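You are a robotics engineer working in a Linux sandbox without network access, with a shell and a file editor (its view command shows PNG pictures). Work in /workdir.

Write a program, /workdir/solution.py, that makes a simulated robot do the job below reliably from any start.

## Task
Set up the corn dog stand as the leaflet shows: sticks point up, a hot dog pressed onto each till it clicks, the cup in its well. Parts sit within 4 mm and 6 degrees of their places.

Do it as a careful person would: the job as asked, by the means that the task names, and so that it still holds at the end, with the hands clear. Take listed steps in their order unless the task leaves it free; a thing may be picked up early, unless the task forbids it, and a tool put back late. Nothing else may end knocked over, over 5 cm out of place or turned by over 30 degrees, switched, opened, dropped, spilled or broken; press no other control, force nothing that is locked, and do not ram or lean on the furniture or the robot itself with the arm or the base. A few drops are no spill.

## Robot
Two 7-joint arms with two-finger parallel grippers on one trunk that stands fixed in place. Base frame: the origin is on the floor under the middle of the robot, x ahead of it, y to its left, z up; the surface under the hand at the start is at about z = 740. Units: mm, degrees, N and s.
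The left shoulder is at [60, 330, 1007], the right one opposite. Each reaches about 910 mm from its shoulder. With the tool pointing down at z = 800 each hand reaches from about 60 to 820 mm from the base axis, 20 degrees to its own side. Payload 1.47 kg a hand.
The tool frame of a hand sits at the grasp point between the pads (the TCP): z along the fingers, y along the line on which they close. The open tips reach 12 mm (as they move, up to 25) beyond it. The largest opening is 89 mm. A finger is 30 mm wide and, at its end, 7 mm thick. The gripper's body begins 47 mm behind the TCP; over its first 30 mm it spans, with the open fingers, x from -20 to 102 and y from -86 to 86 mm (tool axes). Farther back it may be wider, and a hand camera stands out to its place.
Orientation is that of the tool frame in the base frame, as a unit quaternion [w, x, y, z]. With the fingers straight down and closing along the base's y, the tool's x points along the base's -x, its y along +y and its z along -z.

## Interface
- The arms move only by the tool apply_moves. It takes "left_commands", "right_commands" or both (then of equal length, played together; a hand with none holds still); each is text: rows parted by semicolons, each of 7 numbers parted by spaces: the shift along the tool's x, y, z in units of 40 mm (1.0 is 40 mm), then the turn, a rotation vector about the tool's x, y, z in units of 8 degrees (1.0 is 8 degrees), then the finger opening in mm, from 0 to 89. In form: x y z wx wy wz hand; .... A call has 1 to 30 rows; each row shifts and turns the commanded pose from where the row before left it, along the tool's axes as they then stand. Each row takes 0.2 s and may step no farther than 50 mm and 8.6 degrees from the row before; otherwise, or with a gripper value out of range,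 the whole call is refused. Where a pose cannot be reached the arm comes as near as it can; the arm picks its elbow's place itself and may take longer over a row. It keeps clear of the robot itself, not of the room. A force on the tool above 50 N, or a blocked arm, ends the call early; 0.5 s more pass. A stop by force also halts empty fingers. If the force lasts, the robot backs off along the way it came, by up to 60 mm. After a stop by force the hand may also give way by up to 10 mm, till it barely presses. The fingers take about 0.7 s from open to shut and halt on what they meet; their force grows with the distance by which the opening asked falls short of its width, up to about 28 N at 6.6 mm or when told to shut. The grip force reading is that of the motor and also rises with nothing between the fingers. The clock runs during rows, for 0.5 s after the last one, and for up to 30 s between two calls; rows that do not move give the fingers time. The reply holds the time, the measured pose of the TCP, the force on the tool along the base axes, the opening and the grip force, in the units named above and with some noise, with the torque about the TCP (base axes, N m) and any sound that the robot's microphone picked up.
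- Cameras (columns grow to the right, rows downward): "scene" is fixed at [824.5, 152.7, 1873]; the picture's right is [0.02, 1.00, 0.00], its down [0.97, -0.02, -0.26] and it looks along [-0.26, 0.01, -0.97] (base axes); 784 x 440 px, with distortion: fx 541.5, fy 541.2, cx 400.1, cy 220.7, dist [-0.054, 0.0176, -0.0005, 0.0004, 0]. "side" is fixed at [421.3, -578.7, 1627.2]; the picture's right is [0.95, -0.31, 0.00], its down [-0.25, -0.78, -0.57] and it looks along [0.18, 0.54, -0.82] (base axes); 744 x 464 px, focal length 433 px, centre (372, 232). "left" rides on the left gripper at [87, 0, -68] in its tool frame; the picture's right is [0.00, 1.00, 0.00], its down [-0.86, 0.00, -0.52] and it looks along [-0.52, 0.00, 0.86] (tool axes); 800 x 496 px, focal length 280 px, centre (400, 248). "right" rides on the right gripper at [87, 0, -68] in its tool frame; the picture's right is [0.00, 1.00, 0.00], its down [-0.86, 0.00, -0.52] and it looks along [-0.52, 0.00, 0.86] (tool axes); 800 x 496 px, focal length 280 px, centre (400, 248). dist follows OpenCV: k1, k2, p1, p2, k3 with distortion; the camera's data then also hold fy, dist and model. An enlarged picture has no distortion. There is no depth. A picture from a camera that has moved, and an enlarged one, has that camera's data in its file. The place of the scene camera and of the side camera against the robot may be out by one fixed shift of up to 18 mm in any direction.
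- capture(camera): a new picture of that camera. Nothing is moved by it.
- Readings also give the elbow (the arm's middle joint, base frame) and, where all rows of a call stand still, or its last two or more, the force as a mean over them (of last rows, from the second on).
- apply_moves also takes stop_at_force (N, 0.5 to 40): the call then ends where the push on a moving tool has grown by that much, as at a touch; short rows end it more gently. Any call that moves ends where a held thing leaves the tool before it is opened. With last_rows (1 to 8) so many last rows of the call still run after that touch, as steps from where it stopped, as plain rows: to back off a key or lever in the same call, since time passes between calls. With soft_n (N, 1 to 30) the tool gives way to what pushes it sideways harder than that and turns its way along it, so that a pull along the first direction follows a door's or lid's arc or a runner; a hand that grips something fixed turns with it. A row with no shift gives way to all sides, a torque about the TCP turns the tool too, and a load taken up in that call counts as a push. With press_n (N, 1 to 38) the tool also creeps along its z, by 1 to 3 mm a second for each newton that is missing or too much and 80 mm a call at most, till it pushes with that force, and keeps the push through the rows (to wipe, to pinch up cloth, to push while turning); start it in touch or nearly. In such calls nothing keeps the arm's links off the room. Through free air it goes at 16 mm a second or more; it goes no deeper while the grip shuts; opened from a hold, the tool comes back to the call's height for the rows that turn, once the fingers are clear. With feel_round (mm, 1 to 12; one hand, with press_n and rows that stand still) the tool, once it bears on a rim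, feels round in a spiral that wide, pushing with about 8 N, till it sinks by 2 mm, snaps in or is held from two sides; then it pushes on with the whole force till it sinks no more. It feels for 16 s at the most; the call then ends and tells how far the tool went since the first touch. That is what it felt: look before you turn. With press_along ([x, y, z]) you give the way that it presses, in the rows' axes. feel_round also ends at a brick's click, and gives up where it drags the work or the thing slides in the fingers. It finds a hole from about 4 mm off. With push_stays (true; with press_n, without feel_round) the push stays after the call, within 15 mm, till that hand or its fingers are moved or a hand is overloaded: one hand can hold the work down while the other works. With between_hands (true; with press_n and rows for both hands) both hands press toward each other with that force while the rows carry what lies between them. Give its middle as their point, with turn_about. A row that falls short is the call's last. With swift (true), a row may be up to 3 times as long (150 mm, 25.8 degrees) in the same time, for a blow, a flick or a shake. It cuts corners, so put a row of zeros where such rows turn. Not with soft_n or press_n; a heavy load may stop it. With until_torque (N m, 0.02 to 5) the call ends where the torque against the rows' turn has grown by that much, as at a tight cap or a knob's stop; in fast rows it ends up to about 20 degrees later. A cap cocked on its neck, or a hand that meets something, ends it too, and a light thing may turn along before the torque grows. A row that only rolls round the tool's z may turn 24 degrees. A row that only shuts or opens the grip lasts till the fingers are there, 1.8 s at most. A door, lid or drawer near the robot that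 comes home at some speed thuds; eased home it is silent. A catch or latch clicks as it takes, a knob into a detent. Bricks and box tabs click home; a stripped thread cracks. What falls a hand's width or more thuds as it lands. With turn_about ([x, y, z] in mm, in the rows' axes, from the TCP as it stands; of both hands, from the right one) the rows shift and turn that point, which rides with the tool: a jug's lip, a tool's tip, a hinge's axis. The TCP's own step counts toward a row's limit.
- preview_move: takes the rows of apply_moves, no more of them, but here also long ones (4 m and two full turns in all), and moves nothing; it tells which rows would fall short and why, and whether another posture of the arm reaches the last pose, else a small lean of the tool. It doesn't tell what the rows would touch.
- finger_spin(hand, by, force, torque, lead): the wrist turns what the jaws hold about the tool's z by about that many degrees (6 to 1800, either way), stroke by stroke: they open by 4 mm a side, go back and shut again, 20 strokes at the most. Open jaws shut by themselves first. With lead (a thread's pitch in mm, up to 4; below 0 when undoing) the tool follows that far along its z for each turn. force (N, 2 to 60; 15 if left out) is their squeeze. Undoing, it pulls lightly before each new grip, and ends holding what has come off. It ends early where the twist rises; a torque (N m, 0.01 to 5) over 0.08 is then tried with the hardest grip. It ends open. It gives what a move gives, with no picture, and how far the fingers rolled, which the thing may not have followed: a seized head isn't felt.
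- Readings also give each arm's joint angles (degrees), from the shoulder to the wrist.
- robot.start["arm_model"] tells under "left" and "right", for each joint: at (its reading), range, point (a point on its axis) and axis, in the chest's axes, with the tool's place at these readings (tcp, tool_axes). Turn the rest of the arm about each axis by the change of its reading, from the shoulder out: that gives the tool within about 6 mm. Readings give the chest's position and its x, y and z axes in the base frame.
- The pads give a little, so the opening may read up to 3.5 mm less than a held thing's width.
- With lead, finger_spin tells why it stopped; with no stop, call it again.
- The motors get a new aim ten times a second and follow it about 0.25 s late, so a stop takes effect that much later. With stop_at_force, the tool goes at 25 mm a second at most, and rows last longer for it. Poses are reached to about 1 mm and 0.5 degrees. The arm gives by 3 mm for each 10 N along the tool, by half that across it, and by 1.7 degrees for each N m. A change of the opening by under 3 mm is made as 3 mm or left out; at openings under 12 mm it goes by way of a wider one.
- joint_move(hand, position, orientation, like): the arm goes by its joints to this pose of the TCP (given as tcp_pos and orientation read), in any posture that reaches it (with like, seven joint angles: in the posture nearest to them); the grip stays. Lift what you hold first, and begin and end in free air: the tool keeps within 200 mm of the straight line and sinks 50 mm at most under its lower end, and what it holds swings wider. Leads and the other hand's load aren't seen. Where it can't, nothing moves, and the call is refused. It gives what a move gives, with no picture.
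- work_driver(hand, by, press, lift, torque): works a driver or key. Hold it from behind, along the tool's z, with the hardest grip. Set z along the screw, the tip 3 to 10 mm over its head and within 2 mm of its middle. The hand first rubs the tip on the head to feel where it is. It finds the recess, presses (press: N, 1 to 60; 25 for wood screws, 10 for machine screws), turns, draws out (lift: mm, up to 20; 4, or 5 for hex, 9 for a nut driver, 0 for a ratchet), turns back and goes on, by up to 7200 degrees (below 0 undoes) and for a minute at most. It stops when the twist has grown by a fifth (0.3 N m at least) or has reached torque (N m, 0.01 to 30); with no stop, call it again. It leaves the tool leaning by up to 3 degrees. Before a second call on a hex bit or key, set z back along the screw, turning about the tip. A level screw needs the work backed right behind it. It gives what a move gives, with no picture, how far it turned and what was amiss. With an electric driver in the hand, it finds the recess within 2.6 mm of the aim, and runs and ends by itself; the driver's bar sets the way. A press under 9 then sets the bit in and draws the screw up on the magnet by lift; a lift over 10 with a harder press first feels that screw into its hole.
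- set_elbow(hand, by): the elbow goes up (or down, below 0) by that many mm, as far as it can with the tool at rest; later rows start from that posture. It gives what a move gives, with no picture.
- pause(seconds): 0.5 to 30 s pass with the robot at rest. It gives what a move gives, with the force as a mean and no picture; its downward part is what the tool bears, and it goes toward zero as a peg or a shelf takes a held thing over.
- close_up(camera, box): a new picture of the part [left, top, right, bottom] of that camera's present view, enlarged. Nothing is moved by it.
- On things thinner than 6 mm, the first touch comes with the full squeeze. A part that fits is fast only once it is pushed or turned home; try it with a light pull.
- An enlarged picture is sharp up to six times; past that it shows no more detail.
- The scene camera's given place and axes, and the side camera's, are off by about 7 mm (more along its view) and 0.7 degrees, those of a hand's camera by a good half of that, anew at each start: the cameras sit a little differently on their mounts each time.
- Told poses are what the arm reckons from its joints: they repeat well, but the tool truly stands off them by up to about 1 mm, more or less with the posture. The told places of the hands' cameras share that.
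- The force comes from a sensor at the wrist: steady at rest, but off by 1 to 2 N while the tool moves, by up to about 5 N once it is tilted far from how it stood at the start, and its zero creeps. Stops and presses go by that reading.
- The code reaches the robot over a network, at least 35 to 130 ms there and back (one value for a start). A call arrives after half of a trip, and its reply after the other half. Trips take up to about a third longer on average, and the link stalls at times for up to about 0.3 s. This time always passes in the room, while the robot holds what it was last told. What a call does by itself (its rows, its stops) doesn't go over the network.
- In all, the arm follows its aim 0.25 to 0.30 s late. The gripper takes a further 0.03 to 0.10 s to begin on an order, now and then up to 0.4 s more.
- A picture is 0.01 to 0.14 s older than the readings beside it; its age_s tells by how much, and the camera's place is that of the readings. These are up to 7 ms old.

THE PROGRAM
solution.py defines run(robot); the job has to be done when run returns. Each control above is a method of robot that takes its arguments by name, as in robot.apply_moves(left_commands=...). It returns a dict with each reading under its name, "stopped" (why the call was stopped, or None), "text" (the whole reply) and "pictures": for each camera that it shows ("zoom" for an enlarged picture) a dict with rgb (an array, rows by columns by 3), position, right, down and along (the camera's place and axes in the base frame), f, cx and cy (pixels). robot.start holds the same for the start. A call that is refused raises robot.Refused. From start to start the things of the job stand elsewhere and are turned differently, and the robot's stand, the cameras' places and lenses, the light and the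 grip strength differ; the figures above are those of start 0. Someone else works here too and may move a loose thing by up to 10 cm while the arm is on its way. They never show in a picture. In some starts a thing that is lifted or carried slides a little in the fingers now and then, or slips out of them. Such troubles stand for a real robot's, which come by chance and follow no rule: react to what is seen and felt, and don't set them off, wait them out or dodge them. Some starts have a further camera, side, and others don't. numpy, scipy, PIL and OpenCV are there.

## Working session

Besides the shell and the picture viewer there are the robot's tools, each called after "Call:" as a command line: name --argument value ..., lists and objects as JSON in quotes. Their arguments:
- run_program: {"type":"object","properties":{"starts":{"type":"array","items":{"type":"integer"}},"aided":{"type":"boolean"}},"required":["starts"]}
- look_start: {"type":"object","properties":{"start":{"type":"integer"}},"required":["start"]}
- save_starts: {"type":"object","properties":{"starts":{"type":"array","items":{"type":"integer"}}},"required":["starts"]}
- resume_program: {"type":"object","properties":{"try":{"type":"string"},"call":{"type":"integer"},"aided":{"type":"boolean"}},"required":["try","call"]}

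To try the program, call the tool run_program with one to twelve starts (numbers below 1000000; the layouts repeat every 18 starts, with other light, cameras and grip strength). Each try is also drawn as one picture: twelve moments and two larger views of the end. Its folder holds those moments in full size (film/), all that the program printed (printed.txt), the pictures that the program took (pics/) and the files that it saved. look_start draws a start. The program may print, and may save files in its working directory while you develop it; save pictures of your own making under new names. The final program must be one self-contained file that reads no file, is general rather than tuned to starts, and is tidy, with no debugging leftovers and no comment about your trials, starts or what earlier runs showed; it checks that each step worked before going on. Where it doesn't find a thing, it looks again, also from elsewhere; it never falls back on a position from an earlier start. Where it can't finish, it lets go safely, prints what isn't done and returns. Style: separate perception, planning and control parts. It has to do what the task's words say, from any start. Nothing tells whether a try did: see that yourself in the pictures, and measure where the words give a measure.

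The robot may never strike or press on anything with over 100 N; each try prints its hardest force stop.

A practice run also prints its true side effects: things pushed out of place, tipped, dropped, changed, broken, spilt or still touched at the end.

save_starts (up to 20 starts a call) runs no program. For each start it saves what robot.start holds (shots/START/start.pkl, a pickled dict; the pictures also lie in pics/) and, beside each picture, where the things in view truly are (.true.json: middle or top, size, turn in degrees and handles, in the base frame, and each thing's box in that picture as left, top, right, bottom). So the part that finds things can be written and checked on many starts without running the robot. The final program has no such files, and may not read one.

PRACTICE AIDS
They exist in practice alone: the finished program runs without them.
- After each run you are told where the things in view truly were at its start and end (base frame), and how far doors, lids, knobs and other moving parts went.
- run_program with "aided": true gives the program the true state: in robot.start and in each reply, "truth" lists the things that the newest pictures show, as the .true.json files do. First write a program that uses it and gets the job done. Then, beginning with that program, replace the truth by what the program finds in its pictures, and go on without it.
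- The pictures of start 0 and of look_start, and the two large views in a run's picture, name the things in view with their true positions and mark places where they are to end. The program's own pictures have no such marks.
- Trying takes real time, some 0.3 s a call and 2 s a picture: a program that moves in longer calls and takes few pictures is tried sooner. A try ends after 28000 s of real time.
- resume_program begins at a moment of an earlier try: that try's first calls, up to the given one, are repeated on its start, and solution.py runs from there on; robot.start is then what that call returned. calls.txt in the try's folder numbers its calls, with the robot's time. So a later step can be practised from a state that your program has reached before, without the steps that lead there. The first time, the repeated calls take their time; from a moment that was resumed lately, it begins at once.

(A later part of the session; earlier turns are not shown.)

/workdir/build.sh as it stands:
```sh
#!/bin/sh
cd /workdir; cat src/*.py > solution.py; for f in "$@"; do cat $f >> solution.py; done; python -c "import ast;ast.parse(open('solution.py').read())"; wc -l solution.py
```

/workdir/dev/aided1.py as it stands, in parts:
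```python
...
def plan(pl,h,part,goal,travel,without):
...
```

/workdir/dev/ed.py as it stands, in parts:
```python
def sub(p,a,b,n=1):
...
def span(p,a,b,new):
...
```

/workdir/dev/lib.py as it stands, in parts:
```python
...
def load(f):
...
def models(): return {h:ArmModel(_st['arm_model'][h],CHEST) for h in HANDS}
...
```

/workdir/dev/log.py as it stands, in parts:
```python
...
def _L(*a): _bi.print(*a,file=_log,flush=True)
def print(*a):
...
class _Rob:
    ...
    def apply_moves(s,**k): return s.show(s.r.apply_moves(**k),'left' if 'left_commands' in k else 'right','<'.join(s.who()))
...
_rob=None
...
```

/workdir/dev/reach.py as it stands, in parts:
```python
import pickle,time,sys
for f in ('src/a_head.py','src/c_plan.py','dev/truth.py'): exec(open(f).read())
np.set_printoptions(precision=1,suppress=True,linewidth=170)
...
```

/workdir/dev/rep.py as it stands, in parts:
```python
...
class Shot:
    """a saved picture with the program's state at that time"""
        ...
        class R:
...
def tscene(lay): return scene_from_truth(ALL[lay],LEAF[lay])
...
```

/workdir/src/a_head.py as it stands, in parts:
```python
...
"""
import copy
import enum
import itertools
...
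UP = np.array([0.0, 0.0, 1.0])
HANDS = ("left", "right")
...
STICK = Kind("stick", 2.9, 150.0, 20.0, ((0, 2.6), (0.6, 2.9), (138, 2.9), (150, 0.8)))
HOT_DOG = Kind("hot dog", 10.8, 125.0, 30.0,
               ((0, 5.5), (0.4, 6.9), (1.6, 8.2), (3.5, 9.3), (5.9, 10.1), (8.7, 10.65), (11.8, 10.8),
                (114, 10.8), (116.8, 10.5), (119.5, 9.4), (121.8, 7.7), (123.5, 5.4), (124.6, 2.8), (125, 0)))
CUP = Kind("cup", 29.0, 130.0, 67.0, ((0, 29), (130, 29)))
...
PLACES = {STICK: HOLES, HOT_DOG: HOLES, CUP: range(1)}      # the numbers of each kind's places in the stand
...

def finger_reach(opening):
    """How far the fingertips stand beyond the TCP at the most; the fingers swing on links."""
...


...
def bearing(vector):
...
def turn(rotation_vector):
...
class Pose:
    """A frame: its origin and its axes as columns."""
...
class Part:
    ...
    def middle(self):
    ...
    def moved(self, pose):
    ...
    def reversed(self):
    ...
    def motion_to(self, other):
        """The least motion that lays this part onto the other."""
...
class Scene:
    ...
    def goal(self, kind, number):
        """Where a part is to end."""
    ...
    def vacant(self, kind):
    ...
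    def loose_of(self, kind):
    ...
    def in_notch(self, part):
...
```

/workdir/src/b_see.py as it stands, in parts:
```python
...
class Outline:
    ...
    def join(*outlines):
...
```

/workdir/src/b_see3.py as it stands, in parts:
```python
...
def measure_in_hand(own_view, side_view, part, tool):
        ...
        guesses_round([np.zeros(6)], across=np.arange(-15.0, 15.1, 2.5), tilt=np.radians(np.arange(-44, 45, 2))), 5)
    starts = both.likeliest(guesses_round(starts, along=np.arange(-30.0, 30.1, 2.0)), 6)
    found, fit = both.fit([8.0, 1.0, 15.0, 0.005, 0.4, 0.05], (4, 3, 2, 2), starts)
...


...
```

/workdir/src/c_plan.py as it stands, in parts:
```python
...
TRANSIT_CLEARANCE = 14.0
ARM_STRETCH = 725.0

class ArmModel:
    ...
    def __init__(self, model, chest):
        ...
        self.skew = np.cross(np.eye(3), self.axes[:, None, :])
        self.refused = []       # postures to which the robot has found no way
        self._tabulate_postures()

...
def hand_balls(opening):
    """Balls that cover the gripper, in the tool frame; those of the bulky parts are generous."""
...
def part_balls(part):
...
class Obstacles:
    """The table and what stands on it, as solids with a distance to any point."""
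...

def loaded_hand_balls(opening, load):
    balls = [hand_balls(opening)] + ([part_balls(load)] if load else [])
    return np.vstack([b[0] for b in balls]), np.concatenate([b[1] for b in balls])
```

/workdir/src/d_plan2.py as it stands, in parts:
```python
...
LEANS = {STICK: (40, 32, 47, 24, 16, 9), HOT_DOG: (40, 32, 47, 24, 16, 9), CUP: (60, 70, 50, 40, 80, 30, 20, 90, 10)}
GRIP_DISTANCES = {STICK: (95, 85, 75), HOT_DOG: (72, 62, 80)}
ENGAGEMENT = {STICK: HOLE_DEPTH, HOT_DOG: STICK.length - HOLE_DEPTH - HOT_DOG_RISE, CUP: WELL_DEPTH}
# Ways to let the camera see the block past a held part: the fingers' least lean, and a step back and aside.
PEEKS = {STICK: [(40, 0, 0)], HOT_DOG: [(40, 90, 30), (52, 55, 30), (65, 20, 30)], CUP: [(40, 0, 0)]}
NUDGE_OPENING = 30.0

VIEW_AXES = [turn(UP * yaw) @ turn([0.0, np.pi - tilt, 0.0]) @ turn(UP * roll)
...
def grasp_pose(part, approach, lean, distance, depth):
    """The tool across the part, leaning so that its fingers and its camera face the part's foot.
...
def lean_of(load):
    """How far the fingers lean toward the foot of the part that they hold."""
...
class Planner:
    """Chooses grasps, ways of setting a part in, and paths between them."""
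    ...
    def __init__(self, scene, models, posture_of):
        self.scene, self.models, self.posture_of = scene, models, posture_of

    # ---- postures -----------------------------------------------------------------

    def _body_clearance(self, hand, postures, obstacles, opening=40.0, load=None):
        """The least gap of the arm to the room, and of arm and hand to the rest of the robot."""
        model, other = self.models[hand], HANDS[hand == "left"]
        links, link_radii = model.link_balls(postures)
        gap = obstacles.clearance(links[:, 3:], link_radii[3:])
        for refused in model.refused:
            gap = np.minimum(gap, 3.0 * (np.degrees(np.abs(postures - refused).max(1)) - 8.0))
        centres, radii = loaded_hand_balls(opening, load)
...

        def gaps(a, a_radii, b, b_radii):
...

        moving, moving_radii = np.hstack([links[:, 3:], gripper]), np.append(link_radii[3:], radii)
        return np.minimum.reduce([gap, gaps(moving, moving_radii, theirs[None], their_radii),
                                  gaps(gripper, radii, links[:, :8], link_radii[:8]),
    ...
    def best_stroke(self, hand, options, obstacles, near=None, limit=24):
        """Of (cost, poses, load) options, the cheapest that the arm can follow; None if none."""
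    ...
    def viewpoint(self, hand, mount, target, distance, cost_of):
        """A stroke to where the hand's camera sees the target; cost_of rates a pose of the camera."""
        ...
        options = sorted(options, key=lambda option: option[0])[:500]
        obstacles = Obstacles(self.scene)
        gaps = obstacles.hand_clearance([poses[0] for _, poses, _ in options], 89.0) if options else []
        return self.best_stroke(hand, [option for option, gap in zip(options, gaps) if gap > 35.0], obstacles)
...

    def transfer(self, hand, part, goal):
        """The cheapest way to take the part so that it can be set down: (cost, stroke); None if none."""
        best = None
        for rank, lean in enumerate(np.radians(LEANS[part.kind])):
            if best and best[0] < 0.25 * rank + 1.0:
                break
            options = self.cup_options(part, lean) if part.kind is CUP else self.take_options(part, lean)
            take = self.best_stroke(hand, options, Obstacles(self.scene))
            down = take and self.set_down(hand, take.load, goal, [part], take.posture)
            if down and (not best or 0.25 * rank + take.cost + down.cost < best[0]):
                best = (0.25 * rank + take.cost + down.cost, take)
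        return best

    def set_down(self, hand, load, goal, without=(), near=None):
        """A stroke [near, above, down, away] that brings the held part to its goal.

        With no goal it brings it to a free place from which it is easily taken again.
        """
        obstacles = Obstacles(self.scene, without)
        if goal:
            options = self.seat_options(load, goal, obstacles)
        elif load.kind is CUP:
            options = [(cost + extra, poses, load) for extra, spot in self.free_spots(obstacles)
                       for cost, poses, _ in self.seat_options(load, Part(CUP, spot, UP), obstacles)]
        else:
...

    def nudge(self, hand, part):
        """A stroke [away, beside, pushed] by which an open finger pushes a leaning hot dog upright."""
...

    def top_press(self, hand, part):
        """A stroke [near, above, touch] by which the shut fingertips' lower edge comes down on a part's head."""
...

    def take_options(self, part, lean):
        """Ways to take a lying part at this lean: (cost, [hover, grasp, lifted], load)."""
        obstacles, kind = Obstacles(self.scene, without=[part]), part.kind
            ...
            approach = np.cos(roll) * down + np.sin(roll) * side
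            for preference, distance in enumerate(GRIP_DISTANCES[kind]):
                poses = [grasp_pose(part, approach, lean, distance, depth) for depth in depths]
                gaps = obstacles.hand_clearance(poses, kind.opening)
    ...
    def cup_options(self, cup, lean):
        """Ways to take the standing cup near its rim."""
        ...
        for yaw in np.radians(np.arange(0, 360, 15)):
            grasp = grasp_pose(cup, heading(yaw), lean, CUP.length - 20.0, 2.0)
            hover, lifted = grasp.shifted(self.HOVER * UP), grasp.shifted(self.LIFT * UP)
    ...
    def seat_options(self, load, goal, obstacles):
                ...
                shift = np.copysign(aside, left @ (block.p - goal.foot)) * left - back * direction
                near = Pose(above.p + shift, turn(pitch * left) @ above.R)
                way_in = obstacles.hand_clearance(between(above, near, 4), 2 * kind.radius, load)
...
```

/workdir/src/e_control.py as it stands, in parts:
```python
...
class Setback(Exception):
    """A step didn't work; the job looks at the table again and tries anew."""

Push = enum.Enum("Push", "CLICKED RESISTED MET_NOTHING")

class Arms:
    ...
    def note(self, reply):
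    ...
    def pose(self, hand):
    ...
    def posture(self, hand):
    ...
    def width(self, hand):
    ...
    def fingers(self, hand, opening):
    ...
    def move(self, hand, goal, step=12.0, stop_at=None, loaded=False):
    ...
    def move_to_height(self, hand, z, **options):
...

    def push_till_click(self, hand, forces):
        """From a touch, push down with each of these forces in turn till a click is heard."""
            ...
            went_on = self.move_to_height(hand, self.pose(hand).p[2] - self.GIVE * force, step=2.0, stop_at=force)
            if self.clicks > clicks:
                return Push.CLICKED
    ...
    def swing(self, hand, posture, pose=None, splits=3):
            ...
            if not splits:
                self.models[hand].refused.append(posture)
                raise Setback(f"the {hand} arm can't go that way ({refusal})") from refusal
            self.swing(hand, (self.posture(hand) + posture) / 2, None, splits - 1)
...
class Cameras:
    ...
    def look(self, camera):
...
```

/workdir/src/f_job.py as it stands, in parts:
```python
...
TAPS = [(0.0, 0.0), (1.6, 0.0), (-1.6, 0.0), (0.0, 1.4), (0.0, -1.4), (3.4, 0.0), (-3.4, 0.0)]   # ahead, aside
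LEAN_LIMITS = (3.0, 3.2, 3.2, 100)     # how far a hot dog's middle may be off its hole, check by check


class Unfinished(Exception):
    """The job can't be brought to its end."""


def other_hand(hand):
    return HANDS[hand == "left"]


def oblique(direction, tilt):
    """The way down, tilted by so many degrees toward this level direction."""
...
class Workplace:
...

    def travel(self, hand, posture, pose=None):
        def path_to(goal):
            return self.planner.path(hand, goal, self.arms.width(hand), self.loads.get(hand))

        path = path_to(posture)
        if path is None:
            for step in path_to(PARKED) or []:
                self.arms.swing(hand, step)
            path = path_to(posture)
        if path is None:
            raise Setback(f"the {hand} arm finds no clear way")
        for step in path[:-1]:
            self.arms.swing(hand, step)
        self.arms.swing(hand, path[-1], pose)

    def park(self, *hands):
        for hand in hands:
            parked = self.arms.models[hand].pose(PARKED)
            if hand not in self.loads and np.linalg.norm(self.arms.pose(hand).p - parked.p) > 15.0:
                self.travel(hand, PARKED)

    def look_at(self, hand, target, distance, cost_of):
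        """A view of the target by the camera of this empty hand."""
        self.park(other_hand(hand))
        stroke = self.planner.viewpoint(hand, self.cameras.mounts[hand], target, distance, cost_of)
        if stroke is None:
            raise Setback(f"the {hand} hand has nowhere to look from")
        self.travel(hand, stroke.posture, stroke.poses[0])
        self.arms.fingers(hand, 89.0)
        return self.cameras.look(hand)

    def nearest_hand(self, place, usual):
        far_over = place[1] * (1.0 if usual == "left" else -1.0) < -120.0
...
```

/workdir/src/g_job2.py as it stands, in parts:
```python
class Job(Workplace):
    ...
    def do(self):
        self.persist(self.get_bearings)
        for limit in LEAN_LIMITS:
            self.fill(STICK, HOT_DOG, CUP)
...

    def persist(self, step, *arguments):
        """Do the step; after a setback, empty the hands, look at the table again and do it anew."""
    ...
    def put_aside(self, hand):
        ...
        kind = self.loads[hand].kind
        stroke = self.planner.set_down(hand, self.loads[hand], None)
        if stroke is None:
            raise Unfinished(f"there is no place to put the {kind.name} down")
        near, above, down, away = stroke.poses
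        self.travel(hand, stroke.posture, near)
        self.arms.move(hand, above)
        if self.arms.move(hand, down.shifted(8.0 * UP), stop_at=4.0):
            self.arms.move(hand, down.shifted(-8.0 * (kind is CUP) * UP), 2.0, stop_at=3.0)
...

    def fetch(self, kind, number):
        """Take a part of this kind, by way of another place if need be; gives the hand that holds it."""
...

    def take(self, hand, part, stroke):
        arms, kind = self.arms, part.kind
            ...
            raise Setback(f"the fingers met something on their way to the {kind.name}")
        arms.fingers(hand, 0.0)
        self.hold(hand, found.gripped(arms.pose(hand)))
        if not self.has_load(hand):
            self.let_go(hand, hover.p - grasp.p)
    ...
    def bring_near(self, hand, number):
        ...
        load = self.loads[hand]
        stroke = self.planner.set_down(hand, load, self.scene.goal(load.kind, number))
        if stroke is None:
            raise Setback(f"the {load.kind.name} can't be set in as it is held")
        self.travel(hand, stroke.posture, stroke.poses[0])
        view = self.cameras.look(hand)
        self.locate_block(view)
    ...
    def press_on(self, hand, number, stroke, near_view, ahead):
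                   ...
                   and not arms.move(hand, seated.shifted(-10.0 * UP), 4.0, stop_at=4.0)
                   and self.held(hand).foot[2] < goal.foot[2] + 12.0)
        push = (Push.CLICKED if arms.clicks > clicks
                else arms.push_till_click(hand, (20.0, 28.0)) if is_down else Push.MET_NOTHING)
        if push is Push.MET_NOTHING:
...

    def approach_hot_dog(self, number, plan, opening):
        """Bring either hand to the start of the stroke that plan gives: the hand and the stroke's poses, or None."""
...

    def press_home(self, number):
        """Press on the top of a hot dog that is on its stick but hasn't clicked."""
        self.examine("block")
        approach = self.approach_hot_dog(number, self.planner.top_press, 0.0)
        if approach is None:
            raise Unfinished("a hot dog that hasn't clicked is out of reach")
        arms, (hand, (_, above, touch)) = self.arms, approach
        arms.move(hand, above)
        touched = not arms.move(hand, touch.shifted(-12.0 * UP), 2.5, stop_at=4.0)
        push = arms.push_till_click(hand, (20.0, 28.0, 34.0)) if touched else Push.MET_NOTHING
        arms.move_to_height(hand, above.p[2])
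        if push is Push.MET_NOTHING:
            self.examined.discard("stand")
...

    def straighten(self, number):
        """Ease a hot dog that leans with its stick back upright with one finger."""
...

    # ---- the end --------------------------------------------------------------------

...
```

```bash
cd /workdir && cp -r src /tmp/src_v016 && python - <<'E'
exec(open('dev/ed.py').read())
# A: no straightening
span('g_job2.py','    def straighten(self, number):','    # ---- the end ---','')
span('d_plan2.py','    def nudge(self, hand, part):','    def top_press(','')
sub('d_plan2.py','NUDGE_OPENING = 30.0\n','')
span('f_job.py','LEAN_LIMITS =','\n\nclass Unfinished','')
span('g_job2.py','        for limit in LEAN_LIMITS:','    def persist(','''        for _ in range(40):
            if not self.persist(self.do_next):
                return
        raise Unfinished("the parts don't stay in their places")

    def do_next(self):
        """Do the step that is due, the far places first; False if there is none."""
        self.examine("stand")
        for kind, number in self.scene.stand:
            if kind is HOT_DOG and (kind, number) not in self.pressed:
                self.press_home(number)
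                return True
        for kind in (STICK, HOT_DOG, CUP):
            if vacant := self.scene.vacant(kind):
                shoulder = self.arms.models[HAND_FOR[kind]].points[0]
                self.set_in(kind, max(vacant, key=lambda n: np.linalg.norm(self.scene.goal(kind, n).foot - shoulder)))
                if not any(map(self.scene.vacant, PLACES)):
                    self.examined.discard("stand")      # the finished stand is looked over once more
                return True
        return False

''')
span('g_job2.py','    def approach_hot_dog(','        arms.move(hand, above)\n        touched = not','''    def press_home(self, number):
        """Press on the top of a hot dog that is on its stick but hasn't clicked."""
        self.examine("block")
        arms, known = self.arms, self.scene.stand[HOT_DOG, number]
        hand, stroke = self.either_hand(HOT_DOG, lambda hand: self.planner.top_press(hand, known))
        if stroke is None:
            raise Unfinished("a hot dog that hasn't clicked is out of reach")
        arms.fingers(hand, 0.0)
        self.travel(hand, stroke.posture, stroke.poses[0])
        self.locate_block(self.cameras.look(hand))
        _, above, touch = (known.motion_to(self.scene.stand[HOT_DOG, number]) @ pose for pose in stroke.poses)
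''')
sub('g_job2.py','arms.push_till_click(hand, (20.0, 28.0, 34.0))','arms.push_till_click(hand, touch, (20.0, 28.0, 34.0))')
sub('g_job2.py','arms.push_till_click(hand, (20.0, 28.0))','arms.push_till_click(hand, seated, (20.0, 28.0))')
sub('g_job2.py','self.held(hand).foot[2] < goal.foot[2] + 12.0)','self.held(hand).foot[2] < goal.foot[2] + 30.0)')
span('e_control.py','    def push_till_click(','            if self.clicks > clicks:','''    def push_till_click(self, hand, seat, forces):
        """From a touch, push down past the seat with each of these forces in turn till a click is heard."""
        clicks = self.clicks
        for force in forces:
            depth = min(self.pose(hand).p[2], seat.p[2]) - self.GIVE * force
            went_on = self.move_to_height(hand, depth, step=2.0, stop_at=force)
''')
# either_hand + choose
span('g_job2.py','    def fetch(self, kind, number):','    def take(self, hand','''    def either_hand(self, kind, plan):
        """The hand for which plan gives the better stroke, and that stroke or None."""
        usual = HAND_FOR[kind]
        self.park(other_hand(usual))
        stroke = plan(usual)
        if stroke is None or stroke.cost > 3.0:
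            self.park(usual)
            other = plan(other_hand(usual))
            if other and (stroke is None or other.cost + 1.5 < stroke.cost):
                self.park(usual)
                return other_hand(usual), other
        return usual, stroke

    def fetch(self, kind, number):
        """Take a part of this kind, by way of another place if need be; gives the hand that holds it."""
        for _ in range(3):
            self.examine("block", kind)
            hand, part, stroke, direct = self.choose(kind, self.scene.goal(kind, number))
            self.take(hand, part, stroke)
            if direct:
                return hand
            self.put_aside(hand)
        raise Setback(f"the {kind.name} can't be taken so that it can be set in")

    def choose(self, kind, goal):
        """A hand, a part, the stroke that takes it, and whether that hand can also set it in."""
        scene = self.scene
        parts = sorted(scene.loose_of(kind), key=lambda part: (scene.in_notch(part), part.middle[0]))
        if not parts:
            self.examined.discard(kind)
            raise Setback(f"no loose {kind.name} is to be seen")
        for target, part in itertools.product((goal, None), parts):
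            hand, stroke = self.either_hand(kind, lambda hand: self.planner.transfer(hand, part, target))
            if stroke:
                return hand, part, stroke, target is goal
        raise Unfinished(f"neither hand can take a {kind.name}")

''')
sub('g_job2.py','''                self.park(usual)
                return other_hand(usual), other''','''                return other_hand(usual), other''')
sub('g_job2.py','''        arms.fingers(hand, 0.0)
        self.travel(hand, stroke.posture, stroke.poses[0])
        self.locate''','''        self.park(other_hand(hand))
        arms.fingers(hand, 0.0)
        self.travel(hand, stroke.posture, stroke.poses[0])
        self.locate''')
span('d_plan2.py','    def transfer(self, hand, part, goal):','    def set_down(','''    def transfer(self, hand, part, goal):
        """The stroke that takes the part so that it can be set down, with the cost of both; None if none."""
        best = None
        for rank, options in enumerate(self.grasps(part, anyhow=goal is None)):
            if best and best.cost < 0.25 * rank + 1.0:
                break
            take = self.best_stroke(hand, options, Obstacles(self.scene))
            if down := take and self.set_down(hand, take.load, goal, [part], take.posture):
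                take.cost += 0.25 * rank + down.cost
                best = take if not best or take.cost < best.cost else best
        return best

    def grasps(self, part, anyhow):
        """Batches of ways to take the part, the best first; anyhow, a rod may be held at any place and lean."""
        kind = part.kind
        if kind is CUP:
            return (self.cup_options(part, lean) for lean in np.radians(LEANS[CUP]))
        if not anyhow:
            return (self.take_options(part, part, lean, GRIP_DISTANCES[kind]) for lean in np.radians(LEANS[kind]))
        distances = kind.length * (0.5 + np.array([0.0, 0.13, -0.13, 0.26, -0.26, 0.39, -0.39]))
        return (self.take_options(part, faced, lean, distances)
                for lean in np.radians([30, 0, 55]) for faced in (part, part.reversed()))

''')
sub('d_plan2.py','''    def take_options(self, part, lean):
        """Ways to take a lying part at this lean: (cost, [hover, grasp, lifted], load)."""''','''    def take_options(self, part, faced, lean, distances):
        """Ways to take a lying part, leaning toward the foot of faced: (cost, [hover, grasp, lifted], load)."""''')
sub('d_plan2.py','enumerate(GRIP_DISTANCES[kind]):\n                poses = [grasp_pose(part,','enumerate(distances):\n                poses = [grasp_pose(faced,')
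# C: cup
sub('d_plan2.py','CUP.length - 20.0, 2.0)','CUP.length - 28.0, 2.0)')
sub('d_plan2.py','''# Ways to let the camera see the block past a held part: the fingers' least lean, and a step back and aside.
PEEKS = {STICK: [(40, 0, 0)], HOT_DOG: [(40, 90, 30), (52, 55, 30), (65, 20, 30)], CUP: [(40, 0, 0)]}
''','''# Ways to let the camera see the block past a held part: the fingers' least lean, and a step back and aside.
PEEKS = {STICK: [(40, 0, 0)], HOT_DOG: [(40, 90, 30), (52, 55, 30), (65, 20, 30)], CUP: [(40, 0, 0)]}
SLIDE = {STICK: 15.0, HOT_DOG: 10.0, CUP: 35.0}      # room left under a carried part, for it may slide down
''')
sub('d_plan2.py','near = Pose(above.p + shift, turn(pitch * left) @ above.R)','near = Pose(above.p + shift + SLIDE[kind] * UP, turn(pitch * left) @ above.R)')
sub('b_see3.py','along=np.arange(-30.0, 30.1, 2.0)), 6)','along=np.arange(-46.0, 46.1, 2.0)), 6)')
sub('d_plan2.py','''        obstacles = Obstacles(self.scene)
        nodes = [start, goal,''','''        obstacles = Obstacles(self.scene)
        nodes = [start, goal,''')
# D: refusals
sub('c_plan.py','        self.refused = []       # postures to which the robot has found no way\n','')
sub('d_plan2.py','''        self.scene, self.models, self.posture_of = scene, models, posture_of

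    # ---- postures -----------------------------------------------------------------
''','''        self.scene, self.models, self.posture_of = scene, models, posture_of
        self.shunned = {hand: [] for hand in HANDS}

    # ---- postures -----------------------------------------------------------------

    def shun(self, hand, posture):
        """Plan without this posture for as long as the other arm stands as it does now."""
        self.shunned[hand].append((posture, self.posture_of(other_hand(hand))))
''')
sub('d_plan2.py','model, other = self.models[hand], HANDS[hand == "left"]','model, other = self.models[hand], other_hand(hand)')
sub('d_plan2.py','''        for refused in model.refused:
            gap = np.minimum(gap, 3.0 * (np.degrees(np.abs(postures - refused).max(1)) - 8.0))''','''        for shunned, beside in self.shunned[hand]:
            if np.abs(beside - self.posture_of(other)).max() < 0.1:
                gap = np.minimum(gap, 3.0 * (np.degrees(np.abs(postures - shunned).max(1)) - 8.0))''')
sub('d_plan2.py','gaps(moving, moving_radii, theirs[None], their_radii),','gaps(moving, moving_radii, theirs[None], their_radii) - ARMS_APART,')
sub('c_plan.py','ARM_STRETCH = 725.0','ARMS_APART = 30.0\nARM_STRETCH = 725.0')
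sub('f_job.py','''def other_hand(hand):
    return HANDS[hand == "left"]


''','')
sub('a_head.py','def finger_reach(opening):','''def other_hand(hand):
    return HANDS[hand == "left"]


def finger_reach(opening):''')
sub('e_control.py','''Push = enum''','''class NoWay(Setback):
    """An arm can't get to a posture."""

    def __init__(self, hand, posture):
        super().__init__(f"the {hand} arm finds no way")
        self.posture = posture


Push = enum''')
sub('e_control.py','''                self.models[hand].refused.append(posture)
                raise Setback(f"the {hand} arm can't go that way ({refusal})") from refusal''','''                raise NoWay(hand, posture) from refusal''')
span('f_job.py','    def travel(self, hand','    def park(','''    def travel(self, hand, posture, pose=None):
        """Bring the arm to the posture through free air; an empty hand may go by way of its parking place."""
        def path_to(goal):
            return self.planner.path(hand, goal, self.arms.width(hand), self.loads.get(hand))

        try:
            path = path_to(posture)
            if path is None and hand not in self.loads:
                for step in path_to(PARKED) or []:
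                    self.arms.swing(hand, step)
                path = path_to(posture)
            if path is None:
                raise NoWay(hand, posture)
            for step in path[:-1]:
                self.arms.swing(hand, step)
            self.arms.swing(hand, path[-1], pose)
        except NoWay as no_way:
            if np.abs(no_way.posture - PARKED).max() > 0.3:
                self.planner.shun(hand, no_way.posture)
            raise

    def begin(self, hand, plan):
        """Bring the hand to the start of the stroke that plan gives, planning anew if there is no way there."""
        for _ in range(3):
            stroke = plan()
            with contextlib.suppress(NoWay):
                if stroke:
                    self.travel(hand, stroke.posture, stroke.poses[0])
                return stroke
        return None

''')
sub('a_head.py','import copy\n','import contextlib\nimport copy\n')
sub('f_job.py','''        stroke = self.planner.viewpoint(hand, self.cameras.mounts[hand], target, distance, cost_of)
        if stroke is None:
            raise Setback(f"the {hand} hand has nowhere to look from")
        self.travel(hand, stroke.posture, stroke.poses[0])
''','''        mount = self.cameras.mounts[hand]
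        if not self.begin(hand, lambda: self.planner.viewpoint(hand, mount, target, distance, cost_of)):
            raise Setback(f"the {hand} hand has nowhere to look from")
''')
sub('g_job2.py','''        stroke = self.planner.set_down(hand, self.loads[hand], None)
        if stroke is None:
            raise Unfinished(f"there is no place to put the {kind.name} down")
        near, above, down, away = stroke.poses
        self.travel(hand, stroke.posture, near)
''','''        self.park(other_hand(hand))
        stroke = self.begin(hand, lambda: self.planner.set_down(hand, self.loads[hand], None))
        if stroke is None:
            raise Unfinished(f"there is no place to put the {kind.name} down")
        _, above, down, away = stroke.poses
''')
sub('g_job2.py','''        stroke = self.planner.set_down(hand, load, self.scene.goal(load.kind, number))
        if stroke is None:
            raise Setback(f"the {load.kind.name} can't be set in as it is held")
        self.travel(hand, stroke.posture, stroke.poses[0])
''','''        stroke = self.begin(hand, lambda: self.planner.set_down(hand, load, self.scene.goal(load.kind, number)))
        if stroke is None:
            raise Setback(f"the {load.kind.name} can't be set in as it is held")
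''')
sub('c_plan.py','''def loaded_hand_balls(opening, load):
    balls = [hand_balls(opening)] + ([part_balls(load)] if load else [])''','''def loaded_hand_balls(opening, load):
    balls = [hand_balls(opening)] + ([part_balls(load)] if load else [])''')
E
grep -n "refused" src/*.py; cat /tmp/pt.py | head -30; cat /tmp/pc.py | head -30
```

```text
src/e_control.py:89:        """Go by the joints to the posture; a move that is refused is made in two halves."""
exec(open('/workdir/dev/rep.py').read())
s=Shot('013_start1',2); M=s.arms.models
for lay in map(int,sys.argv[1:]):
    sc=tscene(lay); Q={h:PARKED for h in HANDS}; pl=Planner(sc,M,Q.get); t0=time.time(); o=[]
    sc.set_loose(STICK,[]); sc.stand={(STICK,k):sc.goal(STICK,k) for k in HOLES}
    sh=M['right'].points[0]
    for n in sorted(HOLES,key=lambda n:-np.linalg.norm(sc.goal(STICK,n).foot-sh)):
        part=min(sc.loose_of(HOT_DOG),key=lambda p:p.middle[0]); b=pl.transfer('right',part,sc.goal(HOT_DOG,n))
        o.append('%.1f@%.0f'%(b[0],np.degrees(np.arcsin(-b[1].load.axis[2]))) if b else 'NONE'); sc.loose.remove(part); sc.stand[HOT_DOG,n]=sc.goal(HOT_DOG,n)
    o.append('|')
    for plan in (pl.regrip,pl.top_press):
        for n in HOLES:
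            st=plan('right',sc.stand[HOT_DOG,n]) ; o.append('%.1f'%st.cost if st else 'L' if plan('left',sc.stand[HOT_DOG,n]) else 'NONE')
        o.append('|')
    print(lay,*o,'%.0f'%(time.time()-t0),flush=True)
exec(open('/workdir/dev/rep.py').read())
s=Shot('013_start1',2); M=s.arms.models
for lay in map(int,sys.argv[1:]):
    sc=tscene(lay); Q={h:PARKED for h in HANDS}; pl=Planner(sc,M,Q.get); t0=time.time(); o=[]
    sc.set_loose(STICK,[]);sc.set_loose(HOT_DOG,[]); sc.stand={(K,k):sc.goal(K,k) for k in HOLES for K in (STICK,HOT_DOG)}
    part=sc.loose_of(CUP)[0]
    for h in HANDS:
        t1=time.time();b=pl.transfer(h,part,sc.goal(CUP,0))
        o.append(h+(' %.1f@%.0f'%(b[0],np.degrees(lean_of(b[1].load))) if b else ' NONE')+' (%.0fs)'%(time.time()-t1))
    print(lay,part.foot,sc.goal(CUP,0).foot,*o,flush=True)
```

```bash
cd /workdir && cat > dev/drop.py <<'E'


# ---- development: let go of carried parts on purpose, to practise the recovery ----
_DROP={STICK:0.3,HOT_DOG:0.3,CUP:0.0}; _MOST=4
_drops=[]; _rng=[]
_travel=Workplace.travel
def _tr(self,hand,posture,pose=None):
    if not _rng: _rng.append(np.random.default_rng(int(_rob.start['pictures']['scene']['rgb'].sum())%100000))
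    r=_rng[0]
    if hand in self.loads and _sys._getframe(2).f_code.co_name=='bring_near' and self.has_load(hand) and self.arms.pose(hand).p[2]<pose.p[2]+300 and np.linalg.norm(self.arms.pose(hand).p-pose.p)>130:
        kind=self.loads[hand].kind
        if r.random()<_DROP[kind] and _drops.count(kind)<_MOST/2:
            path=self.planner.path(hand,posture,self.arms.width(hand),self.loads[hand])
            if path:
                _drops.append(kind); Q=[self.arms.posture(hand)]+path; u=r.random()*len(path)*0.98; i=int(u); q=Q[i]+(u-i)*(Q[i+1]-Q[i]); m=self.arms.models[hand]
                for s in path[:i]+[q]: self.arms.swing(hand,s)
                d=m.pose(Q[i+1]).p-m.pose(q).p; d=d*min(1,60/max(np.linalg.norm(d),1))/3@self.arms.pose(hand).R/40
                w=2*kind.radius+14
                rows=';'.join('%.3f %.3f %.3f 0 0 0 %.0f'%(*(d*k),o) for k,o in ((1,0),(1,w),(1,w),(0,w),(0,w),(0,0),(0,0),(0,0),(0,0),(0,0)))
                _L('!! DROP',kind.name,self.held(hand).middle); self.arms.note(_rob.apply_moves(**{hand+'_commands':rows}))
    return _travel(self,hand,posture,pose)
Workplace.travel=_tr
E
./build.sh dev/log.py dev/drop.py
cat > /tmp/pa.py <<'E'
exec(open('/workdir/dev/rep.py').read())
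s=Shot('013_start1',2); M=s.arms.models
for lay in map(int,sys.argv[1:]):
    sc=tscene(lay); Q={h:PARKED for h in HANDS}; pl=Planner(sc,M,Q.get); t0=time.time(); o=[]
    for K in (STICK,HOT_DOG,CUP):
        H=HAND_FOR[K]; sh=M[H].points[0]
        for n in sorted(PLACES[K],key=lambda n:-np.linalg.norm(sc.goal(K,n).foot-sh)):
            part=min(sc.loose_of(K),key=lambda p:p.middle[0]); b=pl.transfer(H,part,sc.goal(K,n))
            o.append('%.1f@%.0f'%(b.cost,np.degrees(lean_of(b.load))) if b else 'L' if pl.transfer(other_hand(H),part,sc.goal(K,n)) else 'NONE'); sc.loose.remove(part); sc.stand[K,n]=sc.goal(K,n)
        o.append('|')
    print(lay,*o,'%.0f'%(time.time()-t0),flush=True)
E
export OMP_NUM_THREADS=1; (python /tmp/pa.py 0 1 2 3 4 5 6 7 8 > /tmp/a1.txt &  python /tmp/pa.py 9 10 11 12 13 14 15 16 17 > /tmp/a2.txt; wait); cat /tmp/a1.txt /tmp/a2.txt
```

```text
2375 solution.py
0 0.5@40 0.4@40 0.5@40 0.7@40 1.1@40 1.8@40 | 2.2@40 2.1@40 2.4@32 2.2@40 2.5@32 2.7@40 | 3.2@50 | 25
1 0.7@40 0.5@40 0.6@40 0.9@40 1.5@32 2.3@32 | 2.1@40 2.2@40 2.3@40 2.7@40 3.2@40 4.0@32 | 0.5@60 | 23
2 0.5@40 0.5@40 0.5@40 0.6@40 0.7@40 0.8@40 | 1.9@40 1.9@40 2.0@40 2.0@40 2.0@40 2.1@40 | 1.3@60 | 20
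3 0.5@40 0.4@40 0.4@40 0.4@40 0.4@40 1.4@32 | 2.1@40 2.1@40 2.1@40 2.3@40 2.2@40 2.6@40 | 0.4@60 | 24
4 0.5@40 0.5@40 0.7@40 1.0@40 1.6@32 2.5@32 | 2.4@40 2.7@40 2.1@40 2.1@40 2.2@40 2.4@40 | L | 26
5 0.5@40 0.5@40 0.5@40 0.5@40 0.6@40 0.8@40 | 2.0@40 2.1@40 1.8@40 1.8@40 1.9@40 2.0@40 | 0.5@60 | 18
6 0.4@40 0.4@40 0.4@40 0.6@40 1.0@40 1.7@32 | 2.2@40 2.2@40 2.5@40 2.6@40 2.5@40 2.6@40 | 0.2@60 | 25
7 0.5@40 0.5@40 0.5@40 0.7@40 1.1@40 1.8@40 | 2.2@40 2.3@40 2.5@40 3.0@32 3.5@32 4.2@16 | 5.0@30 | 27
8 2.0@40 1.4@40 1.1@40 0.6@40 0.5@40 0.5@40 | 2.1@40 2.1@40 2.3@40 2.4@40 2.7@40 3.0@40 | 0.1@60 | 25
9 0.5@40 0.7@40 0.9@40 1.2@40 1.4@32 2.1@32 | 2.4@40 2.1@40 2.1@40 2.2@40 2.4@40 3.1@32 | NONE | 24
10 0.4@40 0.5@40 0.5@40 0.5@40 0.7@40 0.7@40 | 2.1@40 2.1@40 2.1@40 2.1@40 2.1@40 3.3@24 | 1.3@60 | 21
11 0.4@40 0.4@40 0.4@40 0.4@40 0.5@40 0.8@40 | 2.0@40 2.1@40 2.2@40 2.6@40 3.3@32 4.4@24 | 1.1@70 | 22
12 1.0@40 0.6@40 0.5@40 0.6@40 0.9@40 1.2@40 | 2.5@40 2.1@40 2.2@40 1.9@40 2.3@40 2.0@40 | 3.8@50 | 22
13 0.4@40 0.4@40 0.4@40 0.4@40 0.4@40 0.6@40 | 2.0@40 2.0@40 2.3@40 2.5@40 2.0@40 2.1@40 | 0.2@60 | 22
14 1.0@40 1.5@40 2.2@32 3.0@24 4.6@24 NONE | 2.1@40 2.1@40 2.4@40 2.6@40 2.7@32 3.3@32 | 1.2@50 | 30
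15 0.4@40 0.4@40 0.4@40 0.5@40 0.9@40 1.4@40 | 2.7@32 2.9@32 3.4@24 3.9@9 4.5@9 5.1@9 | L | 21
16 0.5@40 0.4@40 0.4@40 0.4@40 0.5@40 0.8@40 | 1.9@40 1.9@40 1.9@40 2.4@40 2.2@40 2.2@40 | L | 19
17 0.4@40 0.4@40 0.4@40 0.4@40 0.5@40 0.8@40 | 2.2@40 2.2@40 2.3@40 2.3@40 2.3@40 2.5@40 | 0.1@60 | 23
```

```bash
cd /workdir && grep -h "CHOOSE stick" runs/015_start32/log.txt | cut -c1-150; cat > /tmp/t.py <<'E'
exec(open('/workdir/dev/rep.py').read())
s=Shot('013_start1',2); M=s.arms.models
sc=tscene(14); Q={h:PARKED for h in HANDS}; pl=Planner(sc,M,Q.get)
K=STICK;H='left'; sh=M[H].points[0]
order=sorted(PLACES[K],key=lambda n:-np.linalg.norm(sc.goal(K,n).foot-sh))
print(sc.block.p,np.degrees(bearing(sc.block.R[:,0])),order)
for p in sc.loose_of(K): print(p.middle,p.axis)
for n in order[:-1]:
    part=min(sc.loose_of(K),key=lambda p:p.middle[0]); sc.loose.remove(part); sc.stand[K,n]=sc.goal(K,n)
part=sc.loose_of(K)[0]; n=order[-1]
for rank,o in enumerate(pl.grasps(part,False)):
    t=pl.best_stroke(H,o,Obstacles(sc)); print(len(o),t and t.cost, t and (d:=pl.set_down(H,t.load,sc.goal(K,n),[part])) and d.cost)
for h in HANDS:
    t=pl.transfer(h,part,None); print(h,t and (t.cost,t.load.foot,t.load.axis))
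    if t:
        d=pl.set_down(h,t.load,None,[part],t.posture); q=t.load.moved(d.poses[2]); print(q.middle,q.axis)
E
OMP_NUM_THREADS=1 python /tmp/t.py
```

```text
== CHOOSE stick left [636.6 171.6 760.5] direct True cost 0.9 lean 40 foot [65.1  0.  74.7] (0.4s)
== CHOOSE stick left [679.7 174.3 760.4] direct True cost 1.6 lean 40 foot [65.1  0.  78.6] (1.5s)
== CHOOSE stick left [722.9 176.9 760.5] direct True cost 2.0 lean 32 foot [72.1  0.  69. ] (1.8s)
== CHOOSE stick left [766.  179.5 760.5] direct True cost 2.5 lean 24 foot [77.7  0.  56.8] (2.3s)
== CHOOSE stick left [809.1 182.1 760.7] direct True cost 4.2 lean 24 foot [77.7  0.  60.1] (2.1s)
== CHOOSE stick left [852.3 184.7 760.5] direct False cost 4.7 lean 9 foot [84.   0.  35.6] (2.9s)
== CHOOSE stick left [633.5 175.  760.8] direct True cost 0.6 lean 40 foot [65.1 -0.  74.7] (0.4s)
[ 593. -104.  776.] -89.00000000000001 [5, 4, 3, 2, 1, 0]
[637. 171. 761.] [ 0.1 -1.   0. ]
[680. 174. 761.] [ 0.1 -1.   0. ]
[723. 177. 761.] [ 0.1 -1.   0. ]
[766. 179. 761.] [ 0.1 -1.   0. ]
[809. 182. 761.] [ 0.1 -1.   0. ]
[852. 185. 761.] [ 0.1 -1.   0. ]
4 None None
10 None None
3 None None
13 None None
15 None None
22 4.718777329760639 None
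left (np.float64(4.040403920662953), array([55.5,  0. , 19. ]), array([-1., -0.,  0.]))
[637.2 171.  761. ] [ 0.1 -1.   0. ]
right None
```

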